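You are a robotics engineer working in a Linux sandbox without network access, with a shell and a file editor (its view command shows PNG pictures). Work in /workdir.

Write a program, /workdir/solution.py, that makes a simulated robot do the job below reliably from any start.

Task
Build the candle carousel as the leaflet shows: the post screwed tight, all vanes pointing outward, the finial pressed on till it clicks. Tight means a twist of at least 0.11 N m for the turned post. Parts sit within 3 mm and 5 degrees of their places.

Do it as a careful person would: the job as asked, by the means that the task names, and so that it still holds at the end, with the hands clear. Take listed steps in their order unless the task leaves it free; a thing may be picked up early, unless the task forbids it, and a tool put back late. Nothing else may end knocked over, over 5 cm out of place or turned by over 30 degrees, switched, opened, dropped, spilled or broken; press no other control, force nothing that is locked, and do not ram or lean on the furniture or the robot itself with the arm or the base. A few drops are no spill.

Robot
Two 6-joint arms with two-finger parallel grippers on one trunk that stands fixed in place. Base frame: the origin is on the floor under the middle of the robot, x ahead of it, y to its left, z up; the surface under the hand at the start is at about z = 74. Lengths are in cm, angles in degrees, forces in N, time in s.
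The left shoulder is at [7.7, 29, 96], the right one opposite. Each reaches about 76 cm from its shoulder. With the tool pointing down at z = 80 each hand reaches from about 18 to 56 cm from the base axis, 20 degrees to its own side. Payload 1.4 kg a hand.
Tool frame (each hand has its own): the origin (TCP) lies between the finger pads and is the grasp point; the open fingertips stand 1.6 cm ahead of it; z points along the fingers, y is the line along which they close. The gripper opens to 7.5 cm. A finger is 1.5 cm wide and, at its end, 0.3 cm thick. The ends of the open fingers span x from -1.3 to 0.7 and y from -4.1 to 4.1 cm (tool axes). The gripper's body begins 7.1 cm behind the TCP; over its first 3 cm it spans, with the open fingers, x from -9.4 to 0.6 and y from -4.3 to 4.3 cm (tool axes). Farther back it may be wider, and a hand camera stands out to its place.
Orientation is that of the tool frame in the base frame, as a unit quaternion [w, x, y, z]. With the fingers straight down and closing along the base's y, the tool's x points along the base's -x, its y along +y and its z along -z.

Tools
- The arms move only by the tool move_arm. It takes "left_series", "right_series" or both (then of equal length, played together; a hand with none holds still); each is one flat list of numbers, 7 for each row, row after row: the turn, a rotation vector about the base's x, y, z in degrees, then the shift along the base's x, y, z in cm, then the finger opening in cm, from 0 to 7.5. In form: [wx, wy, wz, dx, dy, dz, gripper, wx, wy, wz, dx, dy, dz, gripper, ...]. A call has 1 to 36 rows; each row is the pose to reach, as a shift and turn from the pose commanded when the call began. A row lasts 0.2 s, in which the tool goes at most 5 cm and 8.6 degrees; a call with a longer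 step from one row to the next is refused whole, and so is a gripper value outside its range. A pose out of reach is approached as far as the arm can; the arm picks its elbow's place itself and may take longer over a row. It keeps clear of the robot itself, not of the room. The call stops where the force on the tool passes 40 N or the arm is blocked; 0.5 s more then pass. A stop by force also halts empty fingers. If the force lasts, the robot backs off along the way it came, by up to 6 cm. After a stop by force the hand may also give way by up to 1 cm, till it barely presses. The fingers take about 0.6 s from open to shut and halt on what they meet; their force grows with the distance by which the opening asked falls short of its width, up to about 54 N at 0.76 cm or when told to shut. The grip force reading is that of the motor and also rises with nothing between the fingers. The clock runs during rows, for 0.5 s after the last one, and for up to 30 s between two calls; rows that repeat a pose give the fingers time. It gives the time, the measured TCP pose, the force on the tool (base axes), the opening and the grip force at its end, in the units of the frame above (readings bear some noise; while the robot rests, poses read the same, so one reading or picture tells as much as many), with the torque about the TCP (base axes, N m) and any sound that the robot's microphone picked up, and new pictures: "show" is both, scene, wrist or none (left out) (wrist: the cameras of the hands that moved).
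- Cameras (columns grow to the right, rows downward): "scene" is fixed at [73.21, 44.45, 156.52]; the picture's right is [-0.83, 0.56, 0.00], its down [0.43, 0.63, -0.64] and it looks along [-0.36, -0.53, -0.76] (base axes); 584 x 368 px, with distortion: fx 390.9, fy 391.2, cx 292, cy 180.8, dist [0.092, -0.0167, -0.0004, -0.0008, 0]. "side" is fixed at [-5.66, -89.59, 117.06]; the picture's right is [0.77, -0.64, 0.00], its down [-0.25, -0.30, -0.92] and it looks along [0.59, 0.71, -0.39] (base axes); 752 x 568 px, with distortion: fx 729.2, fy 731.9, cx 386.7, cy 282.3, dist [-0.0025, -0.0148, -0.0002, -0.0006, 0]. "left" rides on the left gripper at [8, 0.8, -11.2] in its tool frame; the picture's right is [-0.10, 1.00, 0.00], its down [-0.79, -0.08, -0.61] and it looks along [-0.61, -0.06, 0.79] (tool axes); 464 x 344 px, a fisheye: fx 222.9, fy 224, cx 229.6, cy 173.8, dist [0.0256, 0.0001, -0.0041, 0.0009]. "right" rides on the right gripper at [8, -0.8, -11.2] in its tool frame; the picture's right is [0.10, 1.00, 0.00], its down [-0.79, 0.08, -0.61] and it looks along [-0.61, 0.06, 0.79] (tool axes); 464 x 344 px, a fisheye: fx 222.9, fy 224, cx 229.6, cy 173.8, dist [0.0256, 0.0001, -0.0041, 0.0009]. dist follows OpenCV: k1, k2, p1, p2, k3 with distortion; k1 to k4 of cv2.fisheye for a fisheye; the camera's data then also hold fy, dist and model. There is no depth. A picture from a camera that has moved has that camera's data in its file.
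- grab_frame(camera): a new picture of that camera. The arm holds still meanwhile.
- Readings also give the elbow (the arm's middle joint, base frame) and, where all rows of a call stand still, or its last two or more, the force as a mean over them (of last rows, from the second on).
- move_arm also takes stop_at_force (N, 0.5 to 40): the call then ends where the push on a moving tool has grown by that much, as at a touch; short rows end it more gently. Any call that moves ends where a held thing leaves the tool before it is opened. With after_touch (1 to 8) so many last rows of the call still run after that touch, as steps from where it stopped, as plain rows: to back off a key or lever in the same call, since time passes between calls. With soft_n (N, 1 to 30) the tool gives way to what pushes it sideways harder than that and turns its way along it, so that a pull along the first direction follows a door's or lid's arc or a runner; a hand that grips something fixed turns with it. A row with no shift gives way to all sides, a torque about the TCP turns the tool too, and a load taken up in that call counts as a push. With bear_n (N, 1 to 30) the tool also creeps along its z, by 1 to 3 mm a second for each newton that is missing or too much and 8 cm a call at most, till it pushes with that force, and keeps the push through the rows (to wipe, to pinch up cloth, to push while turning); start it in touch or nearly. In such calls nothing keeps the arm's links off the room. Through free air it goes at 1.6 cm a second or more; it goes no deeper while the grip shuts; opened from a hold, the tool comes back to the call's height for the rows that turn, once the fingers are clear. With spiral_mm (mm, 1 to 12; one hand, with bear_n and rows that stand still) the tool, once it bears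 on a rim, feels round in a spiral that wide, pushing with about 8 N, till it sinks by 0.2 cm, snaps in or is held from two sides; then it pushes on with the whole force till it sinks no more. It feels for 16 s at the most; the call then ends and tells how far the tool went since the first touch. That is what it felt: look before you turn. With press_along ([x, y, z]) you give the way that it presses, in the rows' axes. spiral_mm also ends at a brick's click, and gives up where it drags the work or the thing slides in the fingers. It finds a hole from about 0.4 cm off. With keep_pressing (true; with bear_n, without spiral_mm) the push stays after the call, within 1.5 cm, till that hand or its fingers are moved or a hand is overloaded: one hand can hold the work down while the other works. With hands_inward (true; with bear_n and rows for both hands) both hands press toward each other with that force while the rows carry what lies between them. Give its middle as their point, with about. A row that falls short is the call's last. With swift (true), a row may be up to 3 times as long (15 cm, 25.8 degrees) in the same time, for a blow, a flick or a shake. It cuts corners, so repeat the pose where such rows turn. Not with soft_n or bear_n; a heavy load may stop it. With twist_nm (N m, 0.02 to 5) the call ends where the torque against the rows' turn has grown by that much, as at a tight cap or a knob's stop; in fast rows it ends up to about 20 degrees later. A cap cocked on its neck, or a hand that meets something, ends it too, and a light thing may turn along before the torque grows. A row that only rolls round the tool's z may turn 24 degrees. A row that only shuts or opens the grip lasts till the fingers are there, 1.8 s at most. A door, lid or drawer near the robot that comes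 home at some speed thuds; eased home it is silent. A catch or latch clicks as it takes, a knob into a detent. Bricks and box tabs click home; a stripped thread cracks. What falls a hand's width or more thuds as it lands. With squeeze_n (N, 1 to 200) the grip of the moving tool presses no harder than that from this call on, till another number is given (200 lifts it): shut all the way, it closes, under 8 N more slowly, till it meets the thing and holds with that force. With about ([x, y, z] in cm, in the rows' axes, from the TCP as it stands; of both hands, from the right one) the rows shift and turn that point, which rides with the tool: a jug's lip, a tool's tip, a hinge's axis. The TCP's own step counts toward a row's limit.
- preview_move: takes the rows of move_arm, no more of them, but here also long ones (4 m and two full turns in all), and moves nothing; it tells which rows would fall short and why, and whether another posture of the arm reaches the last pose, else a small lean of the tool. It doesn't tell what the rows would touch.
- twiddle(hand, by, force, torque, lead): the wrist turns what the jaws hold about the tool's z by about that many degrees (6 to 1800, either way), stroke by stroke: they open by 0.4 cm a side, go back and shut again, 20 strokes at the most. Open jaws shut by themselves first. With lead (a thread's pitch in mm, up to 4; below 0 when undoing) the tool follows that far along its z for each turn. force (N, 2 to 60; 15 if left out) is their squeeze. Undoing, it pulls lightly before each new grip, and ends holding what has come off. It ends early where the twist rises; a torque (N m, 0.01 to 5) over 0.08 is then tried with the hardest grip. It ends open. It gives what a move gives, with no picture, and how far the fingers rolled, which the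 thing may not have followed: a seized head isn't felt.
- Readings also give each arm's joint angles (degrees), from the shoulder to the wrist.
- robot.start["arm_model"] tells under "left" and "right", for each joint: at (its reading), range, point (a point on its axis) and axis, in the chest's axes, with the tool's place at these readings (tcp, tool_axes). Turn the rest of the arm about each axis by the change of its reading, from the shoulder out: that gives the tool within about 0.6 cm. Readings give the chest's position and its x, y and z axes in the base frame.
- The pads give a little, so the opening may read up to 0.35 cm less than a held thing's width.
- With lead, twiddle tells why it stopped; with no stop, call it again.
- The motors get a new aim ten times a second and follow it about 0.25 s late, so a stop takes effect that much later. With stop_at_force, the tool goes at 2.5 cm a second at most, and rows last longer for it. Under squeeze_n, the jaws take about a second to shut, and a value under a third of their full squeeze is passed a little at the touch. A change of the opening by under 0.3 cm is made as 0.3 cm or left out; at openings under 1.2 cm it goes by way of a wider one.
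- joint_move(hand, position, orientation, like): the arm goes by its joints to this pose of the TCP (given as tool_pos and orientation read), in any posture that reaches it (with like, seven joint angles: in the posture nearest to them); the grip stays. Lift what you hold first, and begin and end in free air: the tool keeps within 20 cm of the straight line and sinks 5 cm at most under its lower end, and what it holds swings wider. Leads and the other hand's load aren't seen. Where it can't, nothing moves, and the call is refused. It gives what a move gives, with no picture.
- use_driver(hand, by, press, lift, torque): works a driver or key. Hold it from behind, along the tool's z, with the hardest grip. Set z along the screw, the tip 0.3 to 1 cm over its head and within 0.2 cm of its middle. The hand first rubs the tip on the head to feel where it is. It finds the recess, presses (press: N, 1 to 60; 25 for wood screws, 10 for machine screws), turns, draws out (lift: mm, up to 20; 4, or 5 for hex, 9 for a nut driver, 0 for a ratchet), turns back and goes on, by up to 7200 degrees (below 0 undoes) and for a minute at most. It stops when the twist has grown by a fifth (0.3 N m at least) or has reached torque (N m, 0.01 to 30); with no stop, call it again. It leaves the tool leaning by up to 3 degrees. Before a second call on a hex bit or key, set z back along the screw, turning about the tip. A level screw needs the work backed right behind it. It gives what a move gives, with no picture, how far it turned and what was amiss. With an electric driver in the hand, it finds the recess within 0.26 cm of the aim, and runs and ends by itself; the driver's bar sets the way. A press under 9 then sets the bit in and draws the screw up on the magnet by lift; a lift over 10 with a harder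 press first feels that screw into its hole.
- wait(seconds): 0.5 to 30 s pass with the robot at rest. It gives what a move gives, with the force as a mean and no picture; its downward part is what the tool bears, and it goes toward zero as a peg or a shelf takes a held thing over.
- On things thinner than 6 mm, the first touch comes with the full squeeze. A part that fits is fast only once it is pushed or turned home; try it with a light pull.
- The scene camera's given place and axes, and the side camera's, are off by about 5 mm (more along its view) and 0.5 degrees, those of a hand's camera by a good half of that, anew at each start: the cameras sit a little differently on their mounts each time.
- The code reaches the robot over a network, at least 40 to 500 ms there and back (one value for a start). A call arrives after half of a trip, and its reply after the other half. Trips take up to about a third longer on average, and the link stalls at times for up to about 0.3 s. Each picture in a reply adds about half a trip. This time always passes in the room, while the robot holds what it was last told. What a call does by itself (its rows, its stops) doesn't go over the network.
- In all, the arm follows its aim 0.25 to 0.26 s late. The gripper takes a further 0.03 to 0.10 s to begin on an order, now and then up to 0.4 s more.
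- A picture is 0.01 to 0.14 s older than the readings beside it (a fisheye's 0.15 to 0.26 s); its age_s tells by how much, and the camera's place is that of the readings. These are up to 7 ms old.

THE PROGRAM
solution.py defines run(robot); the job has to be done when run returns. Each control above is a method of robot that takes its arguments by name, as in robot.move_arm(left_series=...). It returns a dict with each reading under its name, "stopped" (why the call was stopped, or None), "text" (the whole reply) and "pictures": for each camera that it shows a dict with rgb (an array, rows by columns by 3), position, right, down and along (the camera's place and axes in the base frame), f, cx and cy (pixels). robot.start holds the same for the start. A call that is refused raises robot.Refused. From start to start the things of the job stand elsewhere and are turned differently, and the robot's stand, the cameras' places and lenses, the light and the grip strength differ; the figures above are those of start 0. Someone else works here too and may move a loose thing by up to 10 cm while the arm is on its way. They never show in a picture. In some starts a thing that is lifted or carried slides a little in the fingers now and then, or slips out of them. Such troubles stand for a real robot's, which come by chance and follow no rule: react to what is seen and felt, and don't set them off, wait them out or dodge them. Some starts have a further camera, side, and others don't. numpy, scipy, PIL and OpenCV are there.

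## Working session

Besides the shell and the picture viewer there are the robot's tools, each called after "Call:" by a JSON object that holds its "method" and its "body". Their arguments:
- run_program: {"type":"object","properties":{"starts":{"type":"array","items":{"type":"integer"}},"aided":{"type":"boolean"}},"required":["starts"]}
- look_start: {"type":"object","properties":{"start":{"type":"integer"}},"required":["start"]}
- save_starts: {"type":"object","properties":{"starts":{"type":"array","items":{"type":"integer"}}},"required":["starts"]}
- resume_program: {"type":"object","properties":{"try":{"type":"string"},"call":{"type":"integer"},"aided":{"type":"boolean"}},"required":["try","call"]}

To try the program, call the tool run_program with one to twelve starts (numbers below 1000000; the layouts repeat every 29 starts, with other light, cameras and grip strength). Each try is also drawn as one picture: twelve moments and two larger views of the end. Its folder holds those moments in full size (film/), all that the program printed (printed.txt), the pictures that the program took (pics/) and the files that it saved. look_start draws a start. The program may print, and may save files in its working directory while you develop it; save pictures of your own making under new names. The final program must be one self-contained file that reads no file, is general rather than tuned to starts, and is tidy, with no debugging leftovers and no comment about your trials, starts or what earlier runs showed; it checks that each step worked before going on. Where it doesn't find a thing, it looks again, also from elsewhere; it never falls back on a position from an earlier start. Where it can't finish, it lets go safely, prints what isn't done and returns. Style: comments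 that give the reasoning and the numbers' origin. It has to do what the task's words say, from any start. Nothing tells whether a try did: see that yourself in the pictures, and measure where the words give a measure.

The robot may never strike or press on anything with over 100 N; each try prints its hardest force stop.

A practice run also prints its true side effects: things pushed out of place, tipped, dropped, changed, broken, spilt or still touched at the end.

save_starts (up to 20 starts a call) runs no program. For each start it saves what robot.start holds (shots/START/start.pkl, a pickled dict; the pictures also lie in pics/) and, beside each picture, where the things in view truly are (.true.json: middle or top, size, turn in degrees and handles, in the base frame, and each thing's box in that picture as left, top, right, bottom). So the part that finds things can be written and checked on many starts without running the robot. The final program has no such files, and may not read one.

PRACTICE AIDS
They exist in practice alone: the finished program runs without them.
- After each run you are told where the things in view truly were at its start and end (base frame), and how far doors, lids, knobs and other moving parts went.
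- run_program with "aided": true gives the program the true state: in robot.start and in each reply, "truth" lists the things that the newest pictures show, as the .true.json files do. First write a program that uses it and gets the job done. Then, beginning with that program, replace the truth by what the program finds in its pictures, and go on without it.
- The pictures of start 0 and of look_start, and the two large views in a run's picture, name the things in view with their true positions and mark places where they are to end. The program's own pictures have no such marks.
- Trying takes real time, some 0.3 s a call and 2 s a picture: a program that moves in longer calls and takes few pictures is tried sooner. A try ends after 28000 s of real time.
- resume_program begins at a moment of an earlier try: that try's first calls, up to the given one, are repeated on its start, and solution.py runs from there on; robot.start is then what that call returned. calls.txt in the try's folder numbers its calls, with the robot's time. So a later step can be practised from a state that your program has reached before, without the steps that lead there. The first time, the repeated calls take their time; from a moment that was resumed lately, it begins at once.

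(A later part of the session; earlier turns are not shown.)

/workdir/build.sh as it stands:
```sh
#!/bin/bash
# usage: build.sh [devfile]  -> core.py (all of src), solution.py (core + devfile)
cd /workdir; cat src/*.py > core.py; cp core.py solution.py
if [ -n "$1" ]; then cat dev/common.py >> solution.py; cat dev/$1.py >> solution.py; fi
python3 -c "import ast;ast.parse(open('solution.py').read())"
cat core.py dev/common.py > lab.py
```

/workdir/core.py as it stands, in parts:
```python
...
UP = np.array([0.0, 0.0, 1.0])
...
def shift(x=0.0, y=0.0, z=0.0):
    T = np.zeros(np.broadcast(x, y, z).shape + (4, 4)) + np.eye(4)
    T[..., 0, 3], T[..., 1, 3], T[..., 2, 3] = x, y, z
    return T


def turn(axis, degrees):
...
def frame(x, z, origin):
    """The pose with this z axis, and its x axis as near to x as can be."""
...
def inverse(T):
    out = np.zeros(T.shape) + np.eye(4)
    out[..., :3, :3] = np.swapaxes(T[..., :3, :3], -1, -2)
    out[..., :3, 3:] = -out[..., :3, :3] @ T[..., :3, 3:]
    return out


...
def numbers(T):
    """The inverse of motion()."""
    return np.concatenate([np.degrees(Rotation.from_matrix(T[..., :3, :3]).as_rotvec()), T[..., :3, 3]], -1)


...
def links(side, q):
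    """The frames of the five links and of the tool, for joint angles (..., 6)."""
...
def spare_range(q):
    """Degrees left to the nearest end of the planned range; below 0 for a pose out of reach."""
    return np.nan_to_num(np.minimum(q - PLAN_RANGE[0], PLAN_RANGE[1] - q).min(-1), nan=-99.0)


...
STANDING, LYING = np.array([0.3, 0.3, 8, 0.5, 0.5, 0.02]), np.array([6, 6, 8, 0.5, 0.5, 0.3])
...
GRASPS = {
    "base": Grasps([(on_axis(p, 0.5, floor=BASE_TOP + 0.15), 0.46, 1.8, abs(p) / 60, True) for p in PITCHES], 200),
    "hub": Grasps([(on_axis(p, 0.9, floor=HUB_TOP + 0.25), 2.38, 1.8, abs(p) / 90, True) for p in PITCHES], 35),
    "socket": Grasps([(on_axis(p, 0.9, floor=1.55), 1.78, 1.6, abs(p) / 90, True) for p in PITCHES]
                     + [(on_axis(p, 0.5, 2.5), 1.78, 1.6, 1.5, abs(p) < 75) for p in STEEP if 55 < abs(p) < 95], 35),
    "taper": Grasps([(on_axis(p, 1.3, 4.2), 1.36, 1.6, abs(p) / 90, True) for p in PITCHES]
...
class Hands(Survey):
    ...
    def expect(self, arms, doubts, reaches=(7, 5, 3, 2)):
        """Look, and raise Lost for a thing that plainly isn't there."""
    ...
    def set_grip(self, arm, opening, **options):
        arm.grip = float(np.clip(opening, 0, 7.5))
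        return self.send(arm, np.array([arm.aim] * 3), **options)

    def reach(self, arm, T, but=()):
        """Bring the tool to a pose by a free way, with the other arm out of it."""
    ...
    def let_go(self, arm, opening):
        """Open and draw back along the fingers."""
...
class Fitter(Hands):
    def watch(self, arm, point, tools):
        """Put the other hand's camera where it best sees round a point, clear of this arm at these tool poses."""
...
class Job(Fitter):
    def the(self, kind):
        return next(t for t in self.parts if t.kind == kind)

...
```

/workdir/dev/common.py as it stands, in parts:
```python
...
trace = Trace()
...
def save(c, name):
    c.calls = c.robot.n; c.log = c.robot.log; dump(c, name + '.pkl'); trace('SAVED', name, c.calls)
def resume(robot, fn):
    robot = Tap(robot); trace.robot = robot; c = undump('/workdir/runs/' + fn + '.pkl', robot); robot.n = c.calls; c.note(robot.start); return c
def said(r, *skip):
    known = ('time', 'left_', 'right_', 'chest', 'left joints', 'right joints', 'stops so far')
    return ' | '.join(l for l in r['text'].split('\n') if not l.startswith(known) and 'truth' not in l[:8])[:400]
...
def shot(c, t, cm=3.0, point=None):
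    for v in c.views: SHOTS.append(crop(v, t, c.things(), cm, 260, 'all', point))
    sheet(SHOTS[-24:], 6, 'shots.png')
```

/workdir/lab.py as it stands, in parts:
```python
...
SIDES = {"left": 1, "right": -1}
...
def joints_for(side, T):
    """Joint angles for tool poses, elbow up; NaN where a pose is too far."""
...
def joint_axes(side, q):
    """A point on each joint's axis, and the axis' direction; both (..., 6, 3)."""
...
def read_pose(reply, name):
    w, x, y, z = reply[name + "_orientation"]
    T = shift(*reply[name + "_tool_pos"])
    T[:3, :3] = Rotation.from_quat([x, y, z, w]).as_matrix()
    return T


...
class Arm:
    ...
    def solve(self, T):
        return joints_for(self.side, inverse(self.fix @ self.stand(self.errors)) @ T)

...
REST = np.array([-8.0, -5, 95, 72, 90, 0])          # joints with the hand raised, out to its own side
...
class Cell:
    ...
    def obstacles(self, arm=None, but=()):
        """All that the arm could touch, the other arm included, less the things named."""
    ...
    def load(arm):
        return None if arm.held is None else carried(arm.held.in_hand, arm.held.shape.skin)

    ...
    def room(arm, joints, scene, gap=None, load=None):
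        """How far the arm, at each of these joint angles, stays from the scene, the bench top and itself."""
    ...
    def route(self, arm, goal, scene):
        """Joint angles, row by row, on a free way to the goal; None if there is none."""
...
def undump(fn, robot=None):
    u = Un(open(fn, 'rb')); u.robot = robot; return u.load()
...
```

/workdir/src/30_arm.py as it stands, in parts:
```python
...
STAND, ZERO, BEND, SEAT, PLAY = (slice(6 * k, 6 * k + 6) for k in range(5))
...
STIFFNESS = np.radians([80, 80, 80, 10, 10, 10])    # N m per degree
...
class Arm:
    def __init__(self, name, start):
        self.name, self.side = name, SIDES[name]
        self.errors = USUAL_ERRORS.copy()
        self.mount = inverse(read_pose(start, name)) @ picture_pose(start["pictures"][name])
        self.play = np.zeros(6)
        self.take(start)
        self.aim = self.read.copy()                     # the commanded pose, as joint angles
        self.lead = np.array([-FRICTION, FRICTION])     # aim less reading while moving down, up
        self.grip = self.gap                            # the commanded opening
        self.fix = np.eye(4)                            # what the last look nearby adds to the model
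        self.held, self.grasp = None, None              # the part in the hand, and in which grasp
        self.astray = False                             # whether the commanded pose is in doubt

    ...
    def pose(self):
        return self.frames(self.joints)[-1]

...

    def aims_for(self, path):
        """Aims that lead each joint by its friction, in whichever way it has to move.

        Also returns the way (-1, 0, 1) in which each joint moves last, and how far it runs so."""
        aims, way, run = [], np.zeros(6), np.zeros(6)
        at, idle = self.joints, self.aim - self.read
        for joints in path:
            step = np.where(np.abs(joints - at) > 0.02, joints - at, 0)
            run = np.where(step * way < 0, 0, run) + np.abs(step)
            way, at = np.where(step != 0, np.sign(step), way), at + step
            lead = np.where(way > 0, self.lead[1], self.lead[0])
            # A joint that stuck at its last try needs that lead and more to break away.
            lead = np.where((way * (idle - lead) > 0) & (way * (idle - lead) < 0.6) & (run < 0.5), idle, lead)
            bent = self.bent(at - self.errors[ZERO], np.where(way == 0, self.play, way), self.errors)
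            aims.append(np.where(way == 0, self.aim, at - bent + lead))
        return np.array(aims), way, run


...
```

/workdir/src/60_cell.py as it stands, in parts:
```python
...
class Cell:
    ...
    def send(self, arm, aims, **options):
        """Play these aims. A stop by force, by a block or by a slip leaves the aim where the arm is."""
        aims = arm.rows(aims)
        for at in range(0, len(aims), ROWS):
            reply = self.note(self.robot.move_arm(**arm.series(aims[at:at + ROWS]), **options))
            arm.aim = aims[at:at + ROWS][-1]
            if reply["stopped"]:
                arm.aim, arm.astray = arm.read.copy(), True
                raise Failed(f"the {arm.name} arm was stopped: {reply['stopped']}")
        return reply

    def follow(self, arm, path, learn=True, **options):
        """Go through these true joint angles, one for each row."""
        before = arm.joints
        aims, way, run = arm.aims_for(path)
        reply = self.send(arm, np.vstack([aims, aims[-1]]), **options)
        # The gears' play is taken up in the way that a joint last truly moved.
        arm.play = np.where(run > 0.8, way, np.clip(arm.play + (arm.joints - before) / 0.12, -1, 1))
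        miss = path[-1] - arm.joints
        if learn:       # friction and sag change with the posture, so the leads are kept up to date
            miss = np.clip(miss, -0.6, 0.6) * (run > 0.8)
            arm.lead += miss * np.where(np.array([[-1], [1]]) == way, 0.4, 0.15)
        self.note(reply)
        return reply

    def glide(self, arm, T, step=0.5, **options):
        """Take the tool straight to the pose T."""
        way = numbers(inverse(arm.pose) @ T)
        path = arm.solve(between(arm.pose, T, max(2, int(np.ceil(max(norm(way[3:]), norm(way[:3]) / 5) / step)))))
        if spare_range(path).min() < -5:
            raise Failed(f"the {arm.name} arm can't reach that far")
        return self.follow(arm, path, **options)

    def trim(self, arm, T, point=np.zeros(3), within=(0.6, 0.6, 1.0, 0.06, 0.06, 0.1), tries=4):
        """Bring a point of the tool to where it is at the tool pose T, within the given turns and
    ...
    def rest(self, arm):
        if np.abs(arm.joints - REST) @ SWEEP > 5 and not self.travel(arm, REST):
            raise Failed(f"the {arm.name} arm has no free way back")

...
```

```bash
cd /workdir && cut -c1-330 runs/016_start0/trace.txt | grep -v -e '^right' -e '^chest' -e '^left_elbow' -e '^left_joint'
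```

```text
[178 44s] 0.1 [-0.04  0.14  0.08 -0.15 -0.06  0.44] [8.8, -9.2, 3.0] [0.24, 0.01, 0.07] 2.4 373.5 
[179 47s] -0.2 [-0.06  0.04 -0.06  0.02 -0.01  0.34] [6.2, -4.3, 8.7] [0.29, 0.0, -0.04] 2.38 375.4 
[180 50s] -0.5 [ 0.07 -0.15  0.19 -0.06 -0.01  0.35] [3.8, -3.9, 10.2] [0.2, -0.3, -0.04] 2.38 377.6 
[182 52s] look [('post', (0.68), ([-0.02,  0.05,  0.01])), ('base', (0.95), ([ 0.01,  0.01, -0.  ]))]
[182 52s] seen [-0.07  0.04 -0.26 -0.04 -0.06  0.36] [3.8, -3.9, 10.2] [0.2, -0.3, -0.04] 2.38 377.6 
[183 69s] time: 393.3
left_tool_pos: [36.36, -7.38, 88.98]
left_orientation: [-0.014, -0.009, 0.999, -0.029]
left_ft_force: [-2.5, 3.1, -0.2]
left_moment: [-0.02, 0.04, 0.12]
left_finger_gap: 2.37
left_grasp_force: 21.4
fingers rolled: 51.0
strokes: 2
stopped: the arm has no room for the strokes
[185 71s] seen [ 0.48 -0.3   1.9  -0.   -0.01  0.42] [-2.5, 3.1, -0.2] [-0.02, 0.04, 0.12] 2.37 393.3 fingers rolled: 51.0 | strokes: 2 | stopped: the arm has no room for the strokes
[185 71s] base turn [ 0.05  0.02 -2.16  0.47 -0.01  0.  ]
[186 91s] time: 414.1
left_tool_pos: [36.33, -6.81, 89.78]
left_orientation: [0.002, 0.172, 0.984, -0.045]
left_ft_force: [-4.8, 4.4, 1.3]
left_moment: [0.22, -0.15, 0.07]
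left_finger_gap: 1.96
left_grasp_force: 22.8
fingers rolled: 2.0
strokes: 2
stopped: the arm has no room for the strokes
[188 94s] seen [-2.26 -0.27  2.03 -0.1  -0.18  0.31] [-4.8, 4.4, 1.3] [0.22, -0.15, 0.07] 1.96 414.1 fingers rolled: 2.0 | strokes: 2 | stopped: the arm has no room for the strokes
[188 94s] base turn [-0.01  0.   -2.28  0.35 -0.57 -0.01]
[189 94s] time: 415.6
left_tool_pos: [36.46, -6.77, 90.08]
left_orientation: [0.006, 0.179, 0.983, -0.045]
left_ft_force: [-1.3, 1.7, 0.2]
left_moment: [-0.02, -0.01, -0.01]
left_finger_gap: 0.0
left_grasp_force: 39.9
fingers rolled: 0.0
strokes: 0
stopped: the grip shut on nothing
[191 96s] seen [-2.62 -0.79  4.77 -0.76  0.5   0.05] [-1.3, 1.7, 0.2] [-0.02, -0.01, -0.01] 0.0 415.6 fingers rolled: 0.0 | strokes: 0 | stopped: the grip shut on nothing
[191 96s] base turn [-0.16  0.09 -5.03  0.92 -1.46 -0.01]
[192 98s] time: 418.6
left_tool_pos: [36.46, -6.77, 90.08]
left_orientation: [0.006, 0.179, 0.983, -0.045]
left_ft_force: [-0.1, 1.4, -0.4]
left_mean force: [-0.9, 1.25, -0.25]
left_moment: [-0.02, -0.01, -0.01]
left_finger_gap: 0.0
left_grasp_force: 39.4
fingers rolled: 0.0
strokes: 0
stopped: the jaws are shut, and hold nothing
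[194 100s] seen [-3.23 -1.13  5.58 -0.73  0.44 -0.  ] [-0.1, 1.4, -0.4] [-0.02, -0.01, -0.01] 0.0 418.6 fingers rolled: 0.0 | strokes: 0 | stopped: the jaws are shut, and hold nothing
[194 100s] base turn [ 0.    0.08 -5.86  0.92 -1.52 -0.  ]
[194 100s] SAVED tw 194
```

View /workdir/runs/016_start0/shots.png

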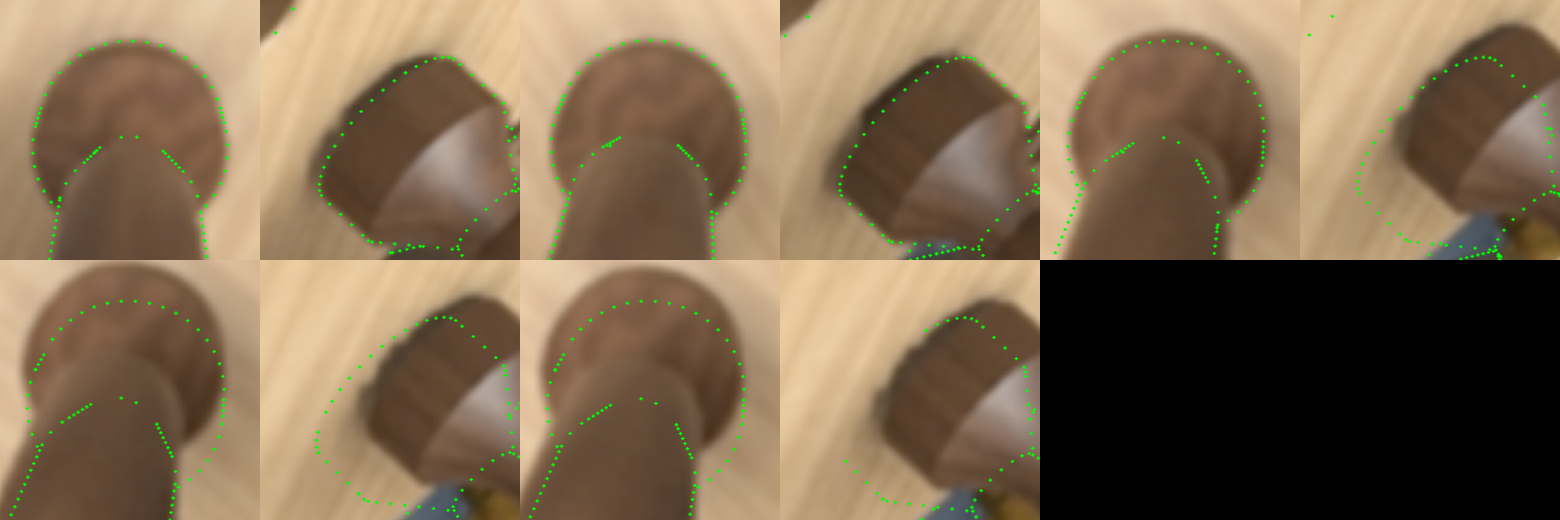

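```bash
cd /workdir
cat > t13.py <<'EOF'
from lab import *
for s in (0,1):
    log=pickle.load(open(f'runs/006_start{s}/log.pkl','rb'))
    print(len(log), type(log[1][0]), (log[1][0].keys() if isinstance(log[1][0],dict) else ''))
    for name,side in SIDES.items():
        D=[];Tq=[]
        for cmd,r in log:
            C=cmd[name]
            if not isinstance(C,np.ndarray): print(C); break
            if C.shape!=(4,4): print(C); break
            q=joints_for(side,read_pose(r,name)); a=joints_for(side,C)
            p,ax=joint_axes(side,q); tcp=read_pose(r,name)[:3,3]
            F=np.array(r.get(name+'_mean force') or r[name+'_ft_force']); M=np.array(r[name+'_moment'])
            tau=(np.cross(ax,(tcp-p)/100)@F)+ax@M
            D.append(a-q);Tq.append(tau)
        if not D: continue
        D=np.array(D);Tq=np.array(Tq)
        for j in range(6):
            k,b=np.polyfit(np.radians(D[:,j]),Tq[:,j],1); print(s,name,j,round(k,1),round(b,2),round(np.std(Tq[:,j]-k*np.radians(D[:,j])-b),3),round(Tq[:,j].std(),3))
EOF
OMP_NUM_THREADS=1 python3 t13.py
```

```text
80 <class 'dict'> dict_keys(['left', 'right'])
0 left 0 -28.8 -0.0 0.211 0.309
0 left 1 36.7 0.4 0.64 0.988
0 left 2 -167.8 -0.55 1.198 2.393
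0 left 3 123.4 0.24 0.971 1.804
0 left 4 4.3 0.03 0.116 0.13
0 left 5 -11.7 -0.02 0.071 0.157
0 right 0 -74.8 -0.02 0.272 0.618
0 right 1 26.4 0.52 0.561 0.828
0 right 2 -129.4 0.03 0.805 2.407
0 right 3 79.0 0.52 1.209 1.711
0 right 4 10.7 -0.02 0.114 0.185
0 right 5 -14.3 0.0 0.071 0.172
80 <class 'dict'> dict_keys(['left', 'right'])
1 left 0 -28.8 -0.04 0.19 0.322
1 left 1 35.6 0.42 0.51 0.909
1 left 2 -145.9 -0.52 1.059 2.313
1 left 3 106.1 0.2 0.932 1.766
1 left 4 7.5 0.02 0.09 0.134
1 left 5 -13.1 -0.0 0.041 0.173
1 right 0 -65.1 0.03 0.236 0.616
1 right 1 31.9 0.57 0.451 0.842
1 right 2 -142.8 -0.08 0.951 2.513
1 right 3 66.2 0.54 1.348 1.778
1 right 4 11.1 -0.01 0.103 0.189
1 right 5 -13.3 0.01 0.053 0.196
```

```bash
cd /workdir && cat > t13.py <<'EOF'
from lab import *
for s in (0,):
    log=pickle.load(open(f'runs/006_start{s}/log.pkl','rb'))
    for name,side in SIDES.items():
        D=[];Tq=[];W=[];Q=[]
        for cmd,r in log:
            C=cmd[name]
            q=joints_for(side,read_pose(r,name)); a=joints_for(side,C)
            p,ax=joint_axes(side,q); tcp=read_pose(r,name)[:3,3]
            F=np.array(r.get(name+'_mean force') or r[name+'_ft_force']); M=np.array(r[name+'_moment'])
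            tau=(np.cross(ax,(tcp-p)/100)@F)+ax@M
            D.append(a-q);Tq.append(tau);W.append(np.r_[F,M]);Q.append(q)
        D=np.array(D);Tq=np.array(Tq);W=np.array(W);Q=np.array(Q)
        A=np.c_[np.radians(D),np.ones(len(D))]
        k=np.linalg.lstsq(A,Tq,rcond=None)[0]; print(k.T.round(1)); print((Tq-A@k).std(0))
        if name=='left':
            for i in range(0,80,4): print(Q[i].round(0),D[i],W[i],Tq[i])
EOF
OMP_NUM_THREADS=1 python3 t13.py; cat dev/servo.py | head -40
```

```text
[[-34.    0.1  -2.9  -4.3  -0.5   5.7  -0. ]
 [ 57.7  20.8 -60.8 -52.8  -7.9  16.6  -0.1]
 [104.3  83.6 -89.3 -92.6 -16.2  32.1  -0.2]
 [ 68.2  72.  -50.5 -60.7 -10.7  20.   -0.1]
 [ 16.9   0.8  -1.2  -1.6  -4.6   0.2  -0. ]
 [ -5.8  -2.6   2.1   1.4  -0.8  -4.5   0. ]]
[0.21 0.32 0.61 0.43 0.1  0.04]
[11. 36. 74. 70. 91. 12.] [-0.3   1.69 -1.55  0.02 -0.97 -1.21] [-11.5    1.5   -2.1    0.07   0.05   0.06] [ 0.29  1.46  3.61  2.76 -0.05 -0.01]
[11. 36. 74. 70. 91. 11.] [-0.05  1.46 -0.97  0.16 -0.65 -0.5 ] [-10.9    2.6   -2.9    0.09  -0.04   0.07] [-0.19  1.65  3.58  2.55  0.19 -0.05]
[11. 38. 72. 70. 91. 12.] [ 0.57  1.29 -0.76  0.6   0.1   0.34] [-11.4    4.2   -2.2   -0.04  -0.06  -0.05] [-0.61  1.43  3.59  2.72  0.3  -0.23]
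[13. 38. 71. 71. 91. 12.] [ 0.35  1.31 -0.93  0.74  0.85  0.79] [-10.9    3.    -2.6   -0.16  -0.07  -0.08] [-0.08  1.53  3.44  2.48 -0.03 -0.21]
[13. 39. 70. 72. 92. 13.] [ 0.5   1.31 -0.8   0.79  1.01  0.47] [-10.5    4.4   -3.1   -0.11  -0.1   -0.08] [-0.59  1.71  3.48  2.4   0.24 -0.26]
[14. 40. 70. 72. 92. 14.] [-0.07  0.78 -0.2   0.22  0.51 -0.11] [-4.1   0.4  -0.1  -0.09 -0.01  0.  ] [ 0.24  0.26  1.07  0.94 -0.18 -0.02]
[13. 39. 71. 72. 92. 13.] [-0.4  -0.18  0.55 -0.62 -0.26 -0.9 ] [ 6.   -2.1   1.9   0.09  0.04  0.07] [ 0.18 -1.03 -2.   -1.35 -0.05  0.16]
[12. 40. 71. 72. 92. 12.] [-0.55 -1.26  0.87 -1.13 -1.11 -0.7 ] [ 6.4  -2.3   0.3   0.13  0.04  0.04] [ 0.29 -0.49 -1.81 -1.53 -0.04  0.14]
[11. 39. 72. 70. 91. 11.] [-0.53 -2.02  0.78 -1.05 -1.13 -0.78] [11.4  -2.3   1.7   0.11  0.07  0.08] [-0.12 -1.33 -3.42 -2.6   0.06  0.18]
[10. 38. 74. 69. 90. 10.] [-0.51 -1.34 -0.26 -0.44 -1.11 -0.62] [ 9.6  -2.6   0.1   0.12  0.06  0.02] [ 0.25 -0.62 -2.67 -2.29 -0.04  0.14]
[ 9. 37. 74. 69. 89. 10.] [-0.35 -1.8   0.35 -0.98 -0.88 -0.8 ] [ 7.9  -2.3   0.1   0.13  0.13  0.08] [ 0.23 -0.42 -2.12 -1.8  -0.06  0.19]
[ 9. 37. 74. 69. 89. 10.] [-0.06 -1.31 -0.17 -0.43 -0.5  -0.4 ] [ 5.7  -0.9  -0.5   0.06  0.06  0.05] [-0.12 -0.13 -1.42 -1.34  0.06  0.09]
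[ 9. 37. 74. 69. 89. 10.] [ 0.16 -1.02 -0.3  -0.3  -0.08 -0.06] [-0.6   0.4  -2.2   0.01 -0.02 -0.04] [-0.07  0.83  0.61  0.04  0.09 -0.06]
[10. 37. 74. 69. 89. 10.] [ 0.48 -0.55 -0.75  0.17  0.19  0.36] [-1.3   0.3  -1.3   0.   -0.03  0.  ] [-0.02  0.53  0.6   0.23  0.03 -0.01]
[10. 37. 74. 69. 89. 10.] [ 0.4  -0.17 -1.04  0.47  0.48  0.64] [-4.8   2.9  -3.1  -0.06 -0.09 -0.05] [-0.68  1.37  1.97  1.02  0.32 -0.18]
[10. 38. 74. 69. 89. 10.] [ 0.63  0.05 -0.82  0.65  0.84  0.98] [-7.5   2.6  -3.1  -0.13 -0.09 -0.06] [-0.34  1.52  2.66  1.63  0.12 -0.18]
[10. 37. 74. 69. 89. 10.] [ 0.76  0.63 -1.29  1.15  1.08  0.76] [-5.7   2.3  -3.3  -0.13 -0.05 -0.08] [-0.34  1.52  2.25  1.23  0.12 -0.18]
[11. 38. 73. 69. 90. 11.] [ 0.8   0.95 -1.26  1.14  1.15  0.92] [-6.8   1.9  -2.   -0.12 -0.07 -0.07] [-0.1   1.07  2.23  1.51  0.01 -0.15]
[10. 37. 73. 70. 90. 10.] [-0.2  -0.83  1.13 -1.11 -0.57 -0.66] [ 7.5  -2.9   1.8   0.08  0.1   0.09] [ 0.45 -1.01 -2.38 -1.71 -0.22  0.22]
[11. 37. 73. 70. 90. 11.] [-0.33  0.06  0.2  -0.17 -0.13 -0.21] [ 2.9  -0.5   0.7   0.03  0.05  0.01] [-0.06 -0.38 -0.88 -0.62  0.02  0.03]
[[-42.   -5.1 -15.9 -12.  -28.7  12.4  -0.1]
 [-41.4 -13.2 -27.5   9.9  37.2  19.1   0.2]
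 [-63.4  47.1  -8.6  20.   78.8  29.7   0.5]
 [-37.7  44.2   0.6  10.5  48.5  19.1   0.4]
 [ 15.2   2.6   6.4   4.4   6.7  -4.5   0. ]
 [ -5.2  -1.5   0.9  -1.5  -2.   -4.1  -0. ]]
[0.25 0.38 0.62 0.39 0.09 0.04]
def run(robot):
    log=[]; A=[Arm(n,robot.start) for n in SIDES]
    def go(paths,tag,goal):
        ser={}; aims=[a.rows(p) for a,p in zip(A,paths)]; n=max(map(len,aims))
        aims=[np.vstack([p]+[p[-1]]*(n-len(p))) for p in aims]
        for a,p in zip(A,aims): ser.update(a.series(p)); a.aim=p[-1]
        r=robot.move_arm(**ser)
        for a in A: a.take(r)
        log.append(dict(tag=tag,goal=[g.copy() for g in goal],aim=[a.aim.copy() for a in A],r={k:v for k,v in r.items() if k not in('truth','pictures','text')}))
    G=[joints_for(1,shift(40,12,90)@turn(Z,-25)@turn(Y,165)),joints_for(-1,shift(45,-8,85)@turn(Z,50)@turn(Y,150))]
    u=np.linspace(0,1,11)[1:,None]
    go([a.aim+u*(g-a.aim) for a,g in zip(A,G)],'far',G)
    s=np.array([1,1,1,-1,1,1.])
    for tag,back,n,relax in(('b1n1',1,1,0),('b1n3',1,3,0),('b1n8',1,8,0),('b.5n2',.5,2,0),('b1n3r',1,3,1),('b2n4',2,4,0)):
        for rep in range(5):
            G2=[g+0.12*(rep%3-1)*(rep>1) for g in G]
            P=[]
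            for g in G2:
                p=[g-s*(back+STICTION)]*2+[g-s*back+s*STICTION*.7]+[g+s*STICTION-s*back*(1-k/n) for k in range(1,n+1)]+[g+s*STICTION]*2+[g+s*STICTION*.3]*relax
                P.append(np.array(p))
            go(P,tag,G2)
        go([a.aim[None] for a in A],'wait',G2)
    for tag,amps in(('dith',[1.8,1.6,1.4,1.3,1.2,1.1,1.0,.9,.8,.7,.5,0]),('dith2',np.r_[np.linspace(2.4,.9,20),0])):
        for rep in range(5):
            G2=[g+0.12*(rep%3-1)*(rep>1) for g in G]
            go([np.array([g+s*STICTION*m*(-1)**k for k,m in enumerate(amps)]) for g in G2],tag,G2)
    for j in (4,3,0):
        e=np.eye(6)[j]; base=[a.aim.copy() for a in A]
        for k in range(14): go([(b+e*STICTION[j]*(.5+k*.1))[None] for b in base],'j%d'%j,[b+e*STICTION[j]*(-.5+k*.1) for b in base])
        go([a.read[None] for a in A],'relax',G)
    pickle.dump(log,open('log.pkl','wb'))
```

```bash
cd /workdir && cat > t13.py <<'EOF'
from lab import *
for s in (0,1):
    log=pickle.load(open(f'runs/006_start{s}/log.pkl','rb'))
    for name,side in SIDES.items():
      for wgt in (0,.03,.1,.2,.3,.5,1):
        A=[];B=[];A2=[];B2=[]
        for cmd,r in log:
            C=cmd[name]
            q=joints_for(side,read_pose(r,name)); a=joints_for(side,C)
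            p,ax=joint_axes(side,q); tcp=read_pose(r,name)[:3,3]
            F=np.array(r.get(name+'_mean force') or r[name+'_ft_force']); M=np.array(r[name+'_moment'])
            Jv=np.cross(ax,(tcp-p)/100); J=np.c_[Jv,ax]
            P=np.linalg.solve(J.T@J+np.diag([0,0,0,1,1,1])*(1e6 if wgt==0 else 1/wgt-1+1e-9),J.T)
            A.append(np.c_[-P[:3]*np.radians(a-q),np.eye(3)]);B.append(F)
        A=np.vstack(A);B=np.concatenate(B); k=np.linalg.lstsq(A,B,rcond=None)[0]; print(s,name,wgt,k.round(1),(B-A@k).std().round(2),B.std().round(2))
EOF
OMP_NUM_THREADS=1 python3 t13.py
```

```text
0 left 0 [ 33.5   6.6 261.8 -48.3 -30.8 -64.5   1.7  -0.3  -0.1] 2.46 4.87
0 left 0.03 [ 29.    8.1 260.3 -44.6 -26.9 -14.2   1.7  -0.3  -0.1] 2.46 4.87
0 left 0.1 [ 21.7  11.5 255.2 -38.4 -21.1  30.3   1.7  -0.2  -0. ] 2.45 4.87
0 left 0.2 [ 16.1  17.1 246.2 -30.1 -18.3  40.3   1.8  -0.2   0. ] 2.44 4.87
0 left 0.3 [ 13.2  24.3 235.3 -19.3 -19.1  37.2   1.9  -0.2   0.1] 2.43 4.87
0 left 0.5 [ 11.9  46.8 202.6  16.1 -28.7  24.8   2.   -0.2   0.3] 2.34 4.87
0 left 1 [  35.1   55.7   31.1   14.5 -127.4    5.4    0.1   -0.    -0.2] 1.47 4.87
0 right 0 [ 111.4    5.2  190.9  -24.   -15.3 -171.2    0.3   -0.    -0.6] 1.54 4.57
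0 right 0.03 [ 127.3    6.   188.3  -25.5  -17.  -236.9    0.3   -0.1   -0.6] 1.53 4.57
0 right 0.1 [ 155.8    7.9  181.7  -24.9  -18.8 -274.     0.3   -0.1   -0.6] 1.52 4.57
0 right 0.2 [ 172.9   10.4  171.9  -21.5  -19.4 -231.     0.3   -0.1   -0.5] 1.5 4.57
0 right 0.3 [ 177.8   13.   161.8  -18.6  -16.4 -183.3    0.3   -0.1   -0.5] 1.49 4.57
0 right 0.5 [ 163.    23.6  142.7  -23.6  780.6 -116.3    0.2   -0.1   -0.3] 1.45 4.57
0 right 1 [48.5 50.7 27.2 16.9  4.2  5.5 -1.  -0.3 -0.4] 1.21 4.57
1 left 0 [-37.   -1.  212.5 -45.2  -5.8 504.2   1.6  -0.2  -0.2] 2.13 4.83
1 left 0.03 [-37.9   0.5 212.2 -46.1  -6.9 401.5   1.6  -0.2  -0.2] 2.13 4.83
1 left 0.1 [-36.1   3.8 209.5 -46.1 -13.6 253.2   1.6  -0.2  -0.1] 2.13 4.83
1 left 0.2 [-33.2   8.4 203.1 -42.9 -25.8 152.7   1.7  -0.2  -0.1] 2.14 4.83
1 left 0.3 [-31.3  14.2 194.7 -36.6 -39.5 102.5   1.7  -0.2   0. ] 2.14 4.83
1 left 0.5 [-28.4  33.  169.8 -10.1 -76.   52.3   1.8  -0.2   0.2] 2.11 4.83
1 left 1 [  29.    59.2   14.4   25.9 -142.8   10.6   -0.6    0.2   -0.4] 1.23 4.83
1 right 0 [ 128.9   22.   234.8  -12.5 -178.6 -994.3    0.4    0.2   -0.3] 1.83 4.72
1 right 0.03 [  144.9    22.6   226.7   -11.7  -249.2 -1036.3     0.4     0.2    -0.3] 1.82 4.72
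1 right 0.1 [ 168.3   22.1  204.6   -8.9 -356.1 -887.9    0.5    0.3   -0.4] 1.8 4.72
1 right 0.2 [ 168.7   20.9  182.5   -5.2 -383.2 -541.3    0.6    0.3   -0.4] 1.79 4.72
1 right 0.3 [ 152.9   21.7  170.1   -2.4 -334.2 -284.1    0.6    0.2   -0.4] 1.77 4.72
1 right 0.5 [ 97.3  37.6 156.6  -2.1 873.5 -33.1   0.3   0.1  -0. ] 1.7 4.72
1 right 1 [ 42.7  58.2  29.   12.9 -20.2  19.3  -1.1  -0.3  -0.3] 1.14 4.72
```

```bash
cd /workdir && python3 - <<'EOF'
import re
p='src/30_arm.py'; s=open(p).read()
s=s.replace("""        self.grip = self.gap                            # the commanded opening
""","""        self.strain = np.zeros(6)                       # the part of the aim that is there to push
        self.grip = self.gap                            # the commanded opening
""")
s=s.replace("""    def aims_for(self, path):""","""    def strain_for(self, joints, force):
        \"\"\"How far the aim must lie beyond these joint angles for the tool to push with a force. It
        isn't along the push: the soft wrist would turn aside.\"\"\"
        points, axes = joint_axes(self.side, joints)
        lever = links(self.side, joints)[-1][..., None, :3, 3] - points
        return np.cross(axes, lever / 100) @ force * (1 / STIFFNESS + self.errors[BEND])

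    def aims_for(self, path):""")
s=s.replace("at, idle = self.joints, self.aim - self.read","at, idle = self.joints, self.aim - self.strain - self.read")
s=s.replace("aims.append(np.where(way == 0, self.aim, at - bent + lead))","aims.append(np.where(way == 0, self.aim - self.strain, at - bent + lead))")
open(p,'w').write(s)
p='src/60_cell.py'; s=open(p).read()
s=s.replace("""    def follow(self, arm, path, learn=True, **options):
        \"\"\"Go through these true joint angles, one for each row.\"\"\"
        before = arm.joints
        aims, way, run = arm.aims_for(path)
        reply = self.send(arm, np.vstack([aims, aims[-1]]), **options)
""","""    def follow(self, arm, path, learn=True, push=0.0, **options):
        \"\"\"Go through these true joint angles, one for each row, pushing down with so many newtons.\"\"\"
        before = arm.joints
        aims, way, run = arm.aims_for(path)
        strain = arm.strain_for(path, -push * UP)
        ramp = np.minimum(np.arange(1, len(path) + 1) / min(len(path), 5), 1)[:, None]
        aims += ramp * strain + (1 - ramp) * arm.strain
        arm.strain = strain[-1]
        reply = self.send(arm, np.vstack([aims, aims[-1]]), **options)
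""")
s=s.replace("arm.aim, arm.astray = arm.read.copy(), True","arm.aim, arm.strain, arm.astray = arm.read.copy(), np.zeros(6), True")
s=s.replace("if learn:       # friction","if learn and not push:      # friction")
open(p,'w').write(s)
EOF
cat >> dev/common.py <<'EOF'
Arm.strain = np.zeros(6)
EOF
cat > dev/a3.py <<'EOF'
def run(robot):
    c=resume(robot,'015_start0/on'); robot=c.robot
    try:
        arm=c.arms[0]; post=arm.held; base=c.the('base'); seat,eyes=c.tmp
        def state(tag,r):
            trace(tag,numbers(inverse(base.pose@seat)@post.pose),r[arm.name+'_ft_force'],r[arm.name+'_moment'],r[arm.name+'_finger_gap'],r['time'],said(r))
        r=c.glide(arm,base.pose@seat@shift(z=.2)@inverse(post.in_hand),0.15,learn=False,push=3); state('push',r)
        r=c.glide(arm,arm.pose,0.15,learn=False); state('relax',r)
        c.let_go(arm,4.6)
        c.expect(eyes,{post:np.array([1,1,1e-3,.1,.1,.3]),base:STANDING/3},(5,3,2,2)); state('seen',r); shot(c,post,3,post.pose[:3,3])
        c.rest(arm); arm=c.arms[1]; eye=c.arms[0]
        hold=GRASPS['post'].poses[0]
        turns=np.arange(-360,361,6.)
        P=frame(np.array([1.,0,0]),UP,post.pose[:3,3])
        q=arm.solve(P@turn(Z,turns)@hold); ok=(spare_range(q)>0); trace(ok.astype(int))
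        lab,n=ndimage.label(ok); k=np.flatnonzero(lab==np.argmax(np.bincount(lab)[1:])+1); a0,a1=turns[k[-1]],turns[k[0]]; trace(a0,a1)
        arm.grip=4.6; c.reach(arm,P@turn(Z,a0)@hold@shift(z=-6.5)); c.set_grip(arm,4.6)
        c.expect([arm],{post:np.array([1,1,1e-3,.2,.2,.1]),base:STANDING/2})
        eyes=c.watch(arm,post.pose[:3,3],np.vstack([P@turn(Z,np.linspace(a0,a1,8))@hold]))
        for s in range(7):
            P=frame(np.array([1.,0,0]),UP,post.pose[:3,3])
            c.glide(arm,P@turn(Z,a0)@hold); c.trim(arm,P@turn(Z,a0)@hold,np.zeros(3),(2,2,3,.15,.15,.2),1)
            c.set_grip(arm,0,squeeze_n=18); r=c.set_grip(arm,0); state('shut',r)
            T=arm.pose; b0=base.pose.copy()
            for part in np.array_split(np.arange(-6,a1-a0-1,-6.),4):
                r=c.follow(arm,arm.solve(P@turn(Z,a0+part)@hold),learn=False,push=6)
                trace('  turn',part[-1],numbers(inverse(P@turn(Z,a0+part[-1])@hold)@arm.pose),arm.aim-arm.strain-arm.read,r['right_ft_force'],r['right_moment'],said(r))
            c.glide(arm,arm.pose,0.15,learn=False)
            r=c.set_grip(arm,4.6)
            c.expect(eyes,{post:np.array([1,1,1e-3,.2,.2,.3]),base:STANDING},(7,5,3,2,2)); state('seen',r); shot(c,post,3,post.pose[:3,3]); trace('base turn',numbers(inverse(b0)@base.pose))
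            save(c,'s%d'%s)
            P=frame(np.array([1.,0,0]),UP,post.pose[:3,3])
            c.follow(arm,arm.solve(P@turn(Z,np.linspace(a1,a0,30))@hold))
    except Failed as e: trace('FAILED',e); print('FAILED',e); save(c,'failed')
EOF
./build.sh a3
```

```text
(no output)
```

Call:
{"method": "resume_program", "body": {"try": "015_start0", "call": 177, "aided": true}}

```text
start 0: the program ran to its end; ended at 385 s after 7 calls; force stops 0; side effects: none; picture: runs/017_start0/film.png
truly, at the start (base frame, cm): round carousel base middle [52.4, -12.8, 75.5], turned -4.0 degrees; brass candle socket middle [62.7, 5.5, 75.6], turned 167.0 degrees; small red taper middle [45.4, 28.8, 78.0], turned -90.0 degrees; brass candle socket middle [30.1, -2.5, 75.6], turned 57.0 degrees; small red taper middle [45.4, 21.6, 78.0], turned -90.0 degrees; brass candle socket middle [40.7, 13.4, 75.6], turned -101.0 degrees; small red taper middle [45.4, 14.4, 78.0], turned -90.0 degrees; brass candle socket middle [30.1, -10.2, 75.6], turned 79.0 degrees; small red taper middle [45.4, 7.2, 78.0], turned -90.0 degrees; vane hub middle [53.3, -29.1, 76.4], turned -92.0 degrees; wooden vane middle [34.6, -17.0, 75.3], turned 81.0 degrees; wooden vane middle [33.6, -53.1, 75.8], turned -33.0 degrees; wooden vane middle [45.7, -45.8, 75.3], turned 100.0 degrees; wooden vane middle [29.6, -32.0, 75.3], turned -76.0 degrees; wooden vane middle [58.4, -42.2, 75.3], turned -62.0 degrees; wooden vane middle [54.3, -58.1, 75.3], turned 164.0 degrees
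truly, at the end (base frame, cm): round carousel base middle [36.0, -7.1, 75.5], turned -150.0 degrees; brass candle socket middle [62.7, 5.5, 75.6], turned 167.0 degrees; small red taper middle [45.4, 28.8, 78.0], turned -90.0 degrees; brass candle socket middle [43.4, -36.0, 75.7], turned -146.0 degrees; small red taper middle [45.4, 21.6, 78.0], turned -90.0 degrees; brass candle socket middle [40.7, 13.4, 75.6], turned -101.0 degrees; small red taper middle [45.4, 14.4, 78.0], turned -90.0 degrees; brass candle socket middle [43.5, -24.1, 75.7], turned -55.0 degrees; small red taper middle [45.4, 7.2, 78.0], turned -90.0 degrees; vane hub middle [53.3, -29.1, 76.4], turned -92.0 degrees; wooden vane middle [42.1, -66.3, 75.3], turned -39.0 degrees; wooden vane middle [33.6, -53.1, 75.8], turned -33.0 degrees; wooden vane middle [45.7, -45.8, 75.3], turned 100.0 degrees; wooden vane middle [29.6, -32.0, 75.3], turned -76.0 degrees; wooden vane middle [58.4, -42.2, 75.3], turned -62.0 degrees; wooden vane middle [54.3, -58.1, 75.3], turned 164.0 degrees
FAILED the right arm has no free way
```

```bash
cd /workdir && cut -c1-260 runs/017_start0/trace.txt
```

```text
[178 2s] push [-0.01  0.15  0.08 -0.11 -0.07  0.4 ] [8.9, -9.0, 4.8] [0.25, 0.01, 0.04] 2.4 373.3 
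[179 4s] relax [ 0.09  0.22  0.08 -0.2  -0.02  0.46] [3.9, -5.4, -0.5] [0.16, -0.02, 0.09] 2.38 374.6 
[183 8s] look [('post', (0.74), ([-0.14, -0.05, -0.05])), ('base', (0.95), ([ 0.02, -0.02, -0.  ]))]
[183 8s] seen [ 0.17 -0.06 -0.15 -0.04 -0.03  0.41] [3.9, -5.4, -0.5] [0.16, -0.02, 0.09] 2.38 374.6 
[184 13s] [1 1 1 1 1 1 1 1 1 1 1 1 1 1 1 1 1 1 1 1 1 1 1 1 1 1 0 0 0 0 0 0 0 0 0 0 0 0 0 0 0 0 0 0 0 0 0 1 1 1 1 1 1 1 1 1 1 1 1 1 1 1 1 1 1 1 1 1 1 1 1 1 1 1 1 1 1 1 1 1 1 1 1 1
 1 1 0 0 0 0 0 0 0 0 0 0 0 0 0 0 0 0 0 0 0 0 0 1 1 1 1 1 1 1 1 1 1 1 1 1 1]
[184 13s] 150.0 -78.0
[184 16s] FAILED the right arm has no free way
[184 16s] SAVED failed 184
```

```bash
cd /workdir && cat > t14.py <<'EOF'
from lab import *
c=undump('runs/017_start0/failed.pkl'); arm=c.arms[1]; post=c.the('post'); hold=GRASPS['post'].poses[0]
P=frame(np.array([1.,0,0]),UP,post.pose[:3,3])
for a in (150,120,90,30,-30,-78):
  for b in (0,3.5,6.5):
    q=arm.solve(P@turn(Z,a)@hold@shift(z=-b)); print(a,b,q,spare_range(q),c.room(arm,q,c.obstacles(arm)) if np.isfinite(q).all() else None)
print(arm.gap,arm.joints)
EOF
OMP_NUM_THREADS=1 python3 t14.py
```

```text
150 0 [  43.04   24.87   99.57   56.61   89.13 -107.01] 2.9938714460478906 -0.18430034302935638
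150 3.5 [  42.96   22.77   94.28   64.     89.13 -107.09] 2.9109651246255765 0.06373287245701675
150 6.5 [  42.89   21.73   88.82   70.5    89.14 -107.16] 2.840133165272391 0.8964304361072237
120 0 [ 43.16  29.6   92.54  58.91  89.13 -76.89] 23.088067201363735 -0.1763052178353881
120 3.5 [ 43.08  27.74  87.13  66.17  89.13 -76.97] 15.825369778134643 0.05961373186810093
120 6.5 [ 43.01  26.92  81.47  72.66  89.13 -77.03] 9.341411108104055 0.8930053528157096
90 0 [ 41.65  33.97  85.76  61.33  89.16 -48.39] 20.667082852687948 -0.18448655423117089
90 3.5 [ 41.58  32.38  80.15  68.54  89.16 -48.47] 13.457880044661295 0.05380845568408432
90 6.5 [ 41.52  31.82  74.18  75.08  89.16 -48.53] 6.923474457448322 0.8842699903105213
30 0 [36.01 37.62 80.01 63.52 89.27  5.96] 18.482668069903347 -0.1845389653535534
30 3.5 [35.95 36.28 74.13 70.74 89.27  5.9 ] 11.260619646941265 0.052120153740531805
30 6.5 [35.9  35.98 67.78 77.39 89.27  5.85] 4.613947471386538 0.8794014785851552
-30 0 [30.91 32.26 88.7  60.25 89.37 60.86] 21.74567882451742 -0.18604635579122686
-30 3.5 [30.85 30.55 83.18 67.48 89.37 60.81] 14.522783492410582 0.0542117111472038
-30 6.5 [30.8  29.87 77.36 73.98 89.37 60.76] 8.020534025070248 0.8911982525913302
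-78 0 [ 30.4   24.79  99.93  56.49  89.38 108.36] 1.641986653066084 -0.19350331988366776
-78 3.5 [ 30.34  22.68  94.65  63.88  89.38 108.3 ] 1.7011143243176434 0.05161676090109779
-78 6.5 [ 30.29  21.63  89.2   70.39  89.38 108.25] 1.7516046471599651 0.8752513919795817
2.26 [  0.12  32.94 119.46  20.9   18.4  -27.96]
```

```bash
cd /workdir && cat > t14.py <<'EOF'
from lab import *
c=undump('runs/017_start0/failed.pkl'); arm=c.arms[1]; post=c.the('post'); hold=GRASPS['post'].poses[0]
P=frame(np.array([1.,0,0]),UP,post.pose[:3,3])
sc=c.obstacles(arm)
print(c.room(arm,arm.joints,sc))
for gap in (2.26,4.6):
  arm.gap=gap
  for a in (150,90,30):
    for b in (3.5,6.5):
      q=arm.solve(P@turn(Z,a)@hold@shift(z=-b)); t=time.time(); r=c.route(arm,q,sc); print(gap,a,b,c.room(arm,q,sc),None if r is None else len(r),time.time()-t)
print(c.route(arm,REST,sc) is None)
EOF
OMP_NUM_THREADS=1 python3 t14.py
```

```text
3.0
2.26 150 3.5 0.06373287245701675 32 1.0255842208862305
2.26 150 6.5 0.8964304361072237 None 1.911313772201538
2.26 90 3.5 0.05380845568408432 30 0.3989558219909668
2.26 90 6.5 0.8842699903105213 None 1.5319654941558838
2.26 30 3.5 0.052120153740531805 29 0.23241448402404785
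2.26 30 6.5 0.8794014785851552 28 0.29993629455566406
4.6 150 3.5 0.8671373100567692 27 0.38000988960266113
4.6 150 6.5 2.044932767978837 26 0.26276612281799316
4.6 90 3.5 0.8757461724537734 25 0.3532278537750244
4.6 90 6.5 2.051415325592785 28 0.129044771194458
4.6 30 3.5 0.8728663214117063 24 0.2662646770477295
4.6 30 6.5 2.040147383479894 27 0.1594686508178711
False
```

```bash
cd /workdir && sed -i 's/arm.grip=4.6; c.reach/arm.grip=arm.gap=4.6; c.reach/' dev/a3.py && ./build.sh a3
```

```text
(no output)
```

Call:
{"method": "resume_program", "body": {"try": "015_start0", "call": 177, "aided": true}}

```text
start 0: the program ran to its end; ended at 592 s after 88 calls; force stops 0; side effects: none; picture: runs/018_start0/film.png
truly, at the start (base frame, cm): round carousel base middle [52.4, -12.8, 75.5], turned -4.0 degrees; brass candle socket middle [62.7, 5.5, 75.6], turned 167.0 degrees; small red taper middle [45.4, 28.8, 78.0], turned -90.0 degrees; brass candle socket middle [30.1, -2.5, 75.6], turned 57.0 degrees; small red taper middle [45.4, 21.6, 78.0], turned -90.0 degrees; brass candle socket middle [40.7, 13.4, 75.6], turned -101.0 degrees; small red taper middle [45.4, 14.4, 78.0], turned -90.0 degrees; brass candle socket middle [30.1, -10.2, 75.6], turned 79.0 degrees; small red taper middle [45.4, 7.2, 78.0], turned -90.0 degrees; vane hub middle [53.3, -29.1, 76.4], turned -92.0 degrees; wooden vane middle [34.6, -17.0, 75.3], turned 81.0 degrees; wooden vane middle [33.6, -53.1, 75.8], turned -33.0 degrees; wooden vane middle [45.7, -45.8, 75.3], turned 100.0 degrees; wooden vane middle [29.6, -32.0, 75.3], turned -76.0 degrees; wooden vane middle [58.4, -42.2, 75.3], turned -62.0 degrees; wooden vane middle [54.3, -58.1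, 75.3], turned 164.0 degrees
truly, at the end (base frame, cm): round carousel base middle [35.9, -7.4, 75.5], turned -169.0 degrees; brass candle socket middle [62.7, 5.5, 75.6], turned 167.0 degrees; small red taper middle [45.4, 28.8, 78.0], turned -90.0 degrees; brass candle socket middle [43.4, -36.0, 75.7], turned -146.0 degrees; small red taper middle [45.4, 21.6, 78.0], turned -90.0 degrees; brass candle socket middle [40.7, 13.4, 75.6], turned -101.0 degrees; small red taper middle [45.4, 14.4, 78.0], turned -90.0 degrees; brass candle socket middle [43.5, -24.1, 75.7], turned -55.0 degrees; small red taper middle [45.4, 7.2, 78.0], turned -90.0 degrees; vane hub middle [53.3, -29.1, 76.4], turned -92.0 degrees; wooden vane middle [42.1, -66.3, 75.3], turned -39.0 degrees; wooden vane middle [33.6, -53.1, 75.8], turned -33.0 degrees; wooden vane middle [45.7, -45.8, 75.3], turned 100.0 degrees; wooden vane middle [29.6, -32.0, 75.3], turned -76.0 degrees; wooden vane middle [58.4, -42.2, 75.3], turned -62.0 degrees; wooden vane middle [54.3, -58.1, 75.3], turned 164.0 degrees
```

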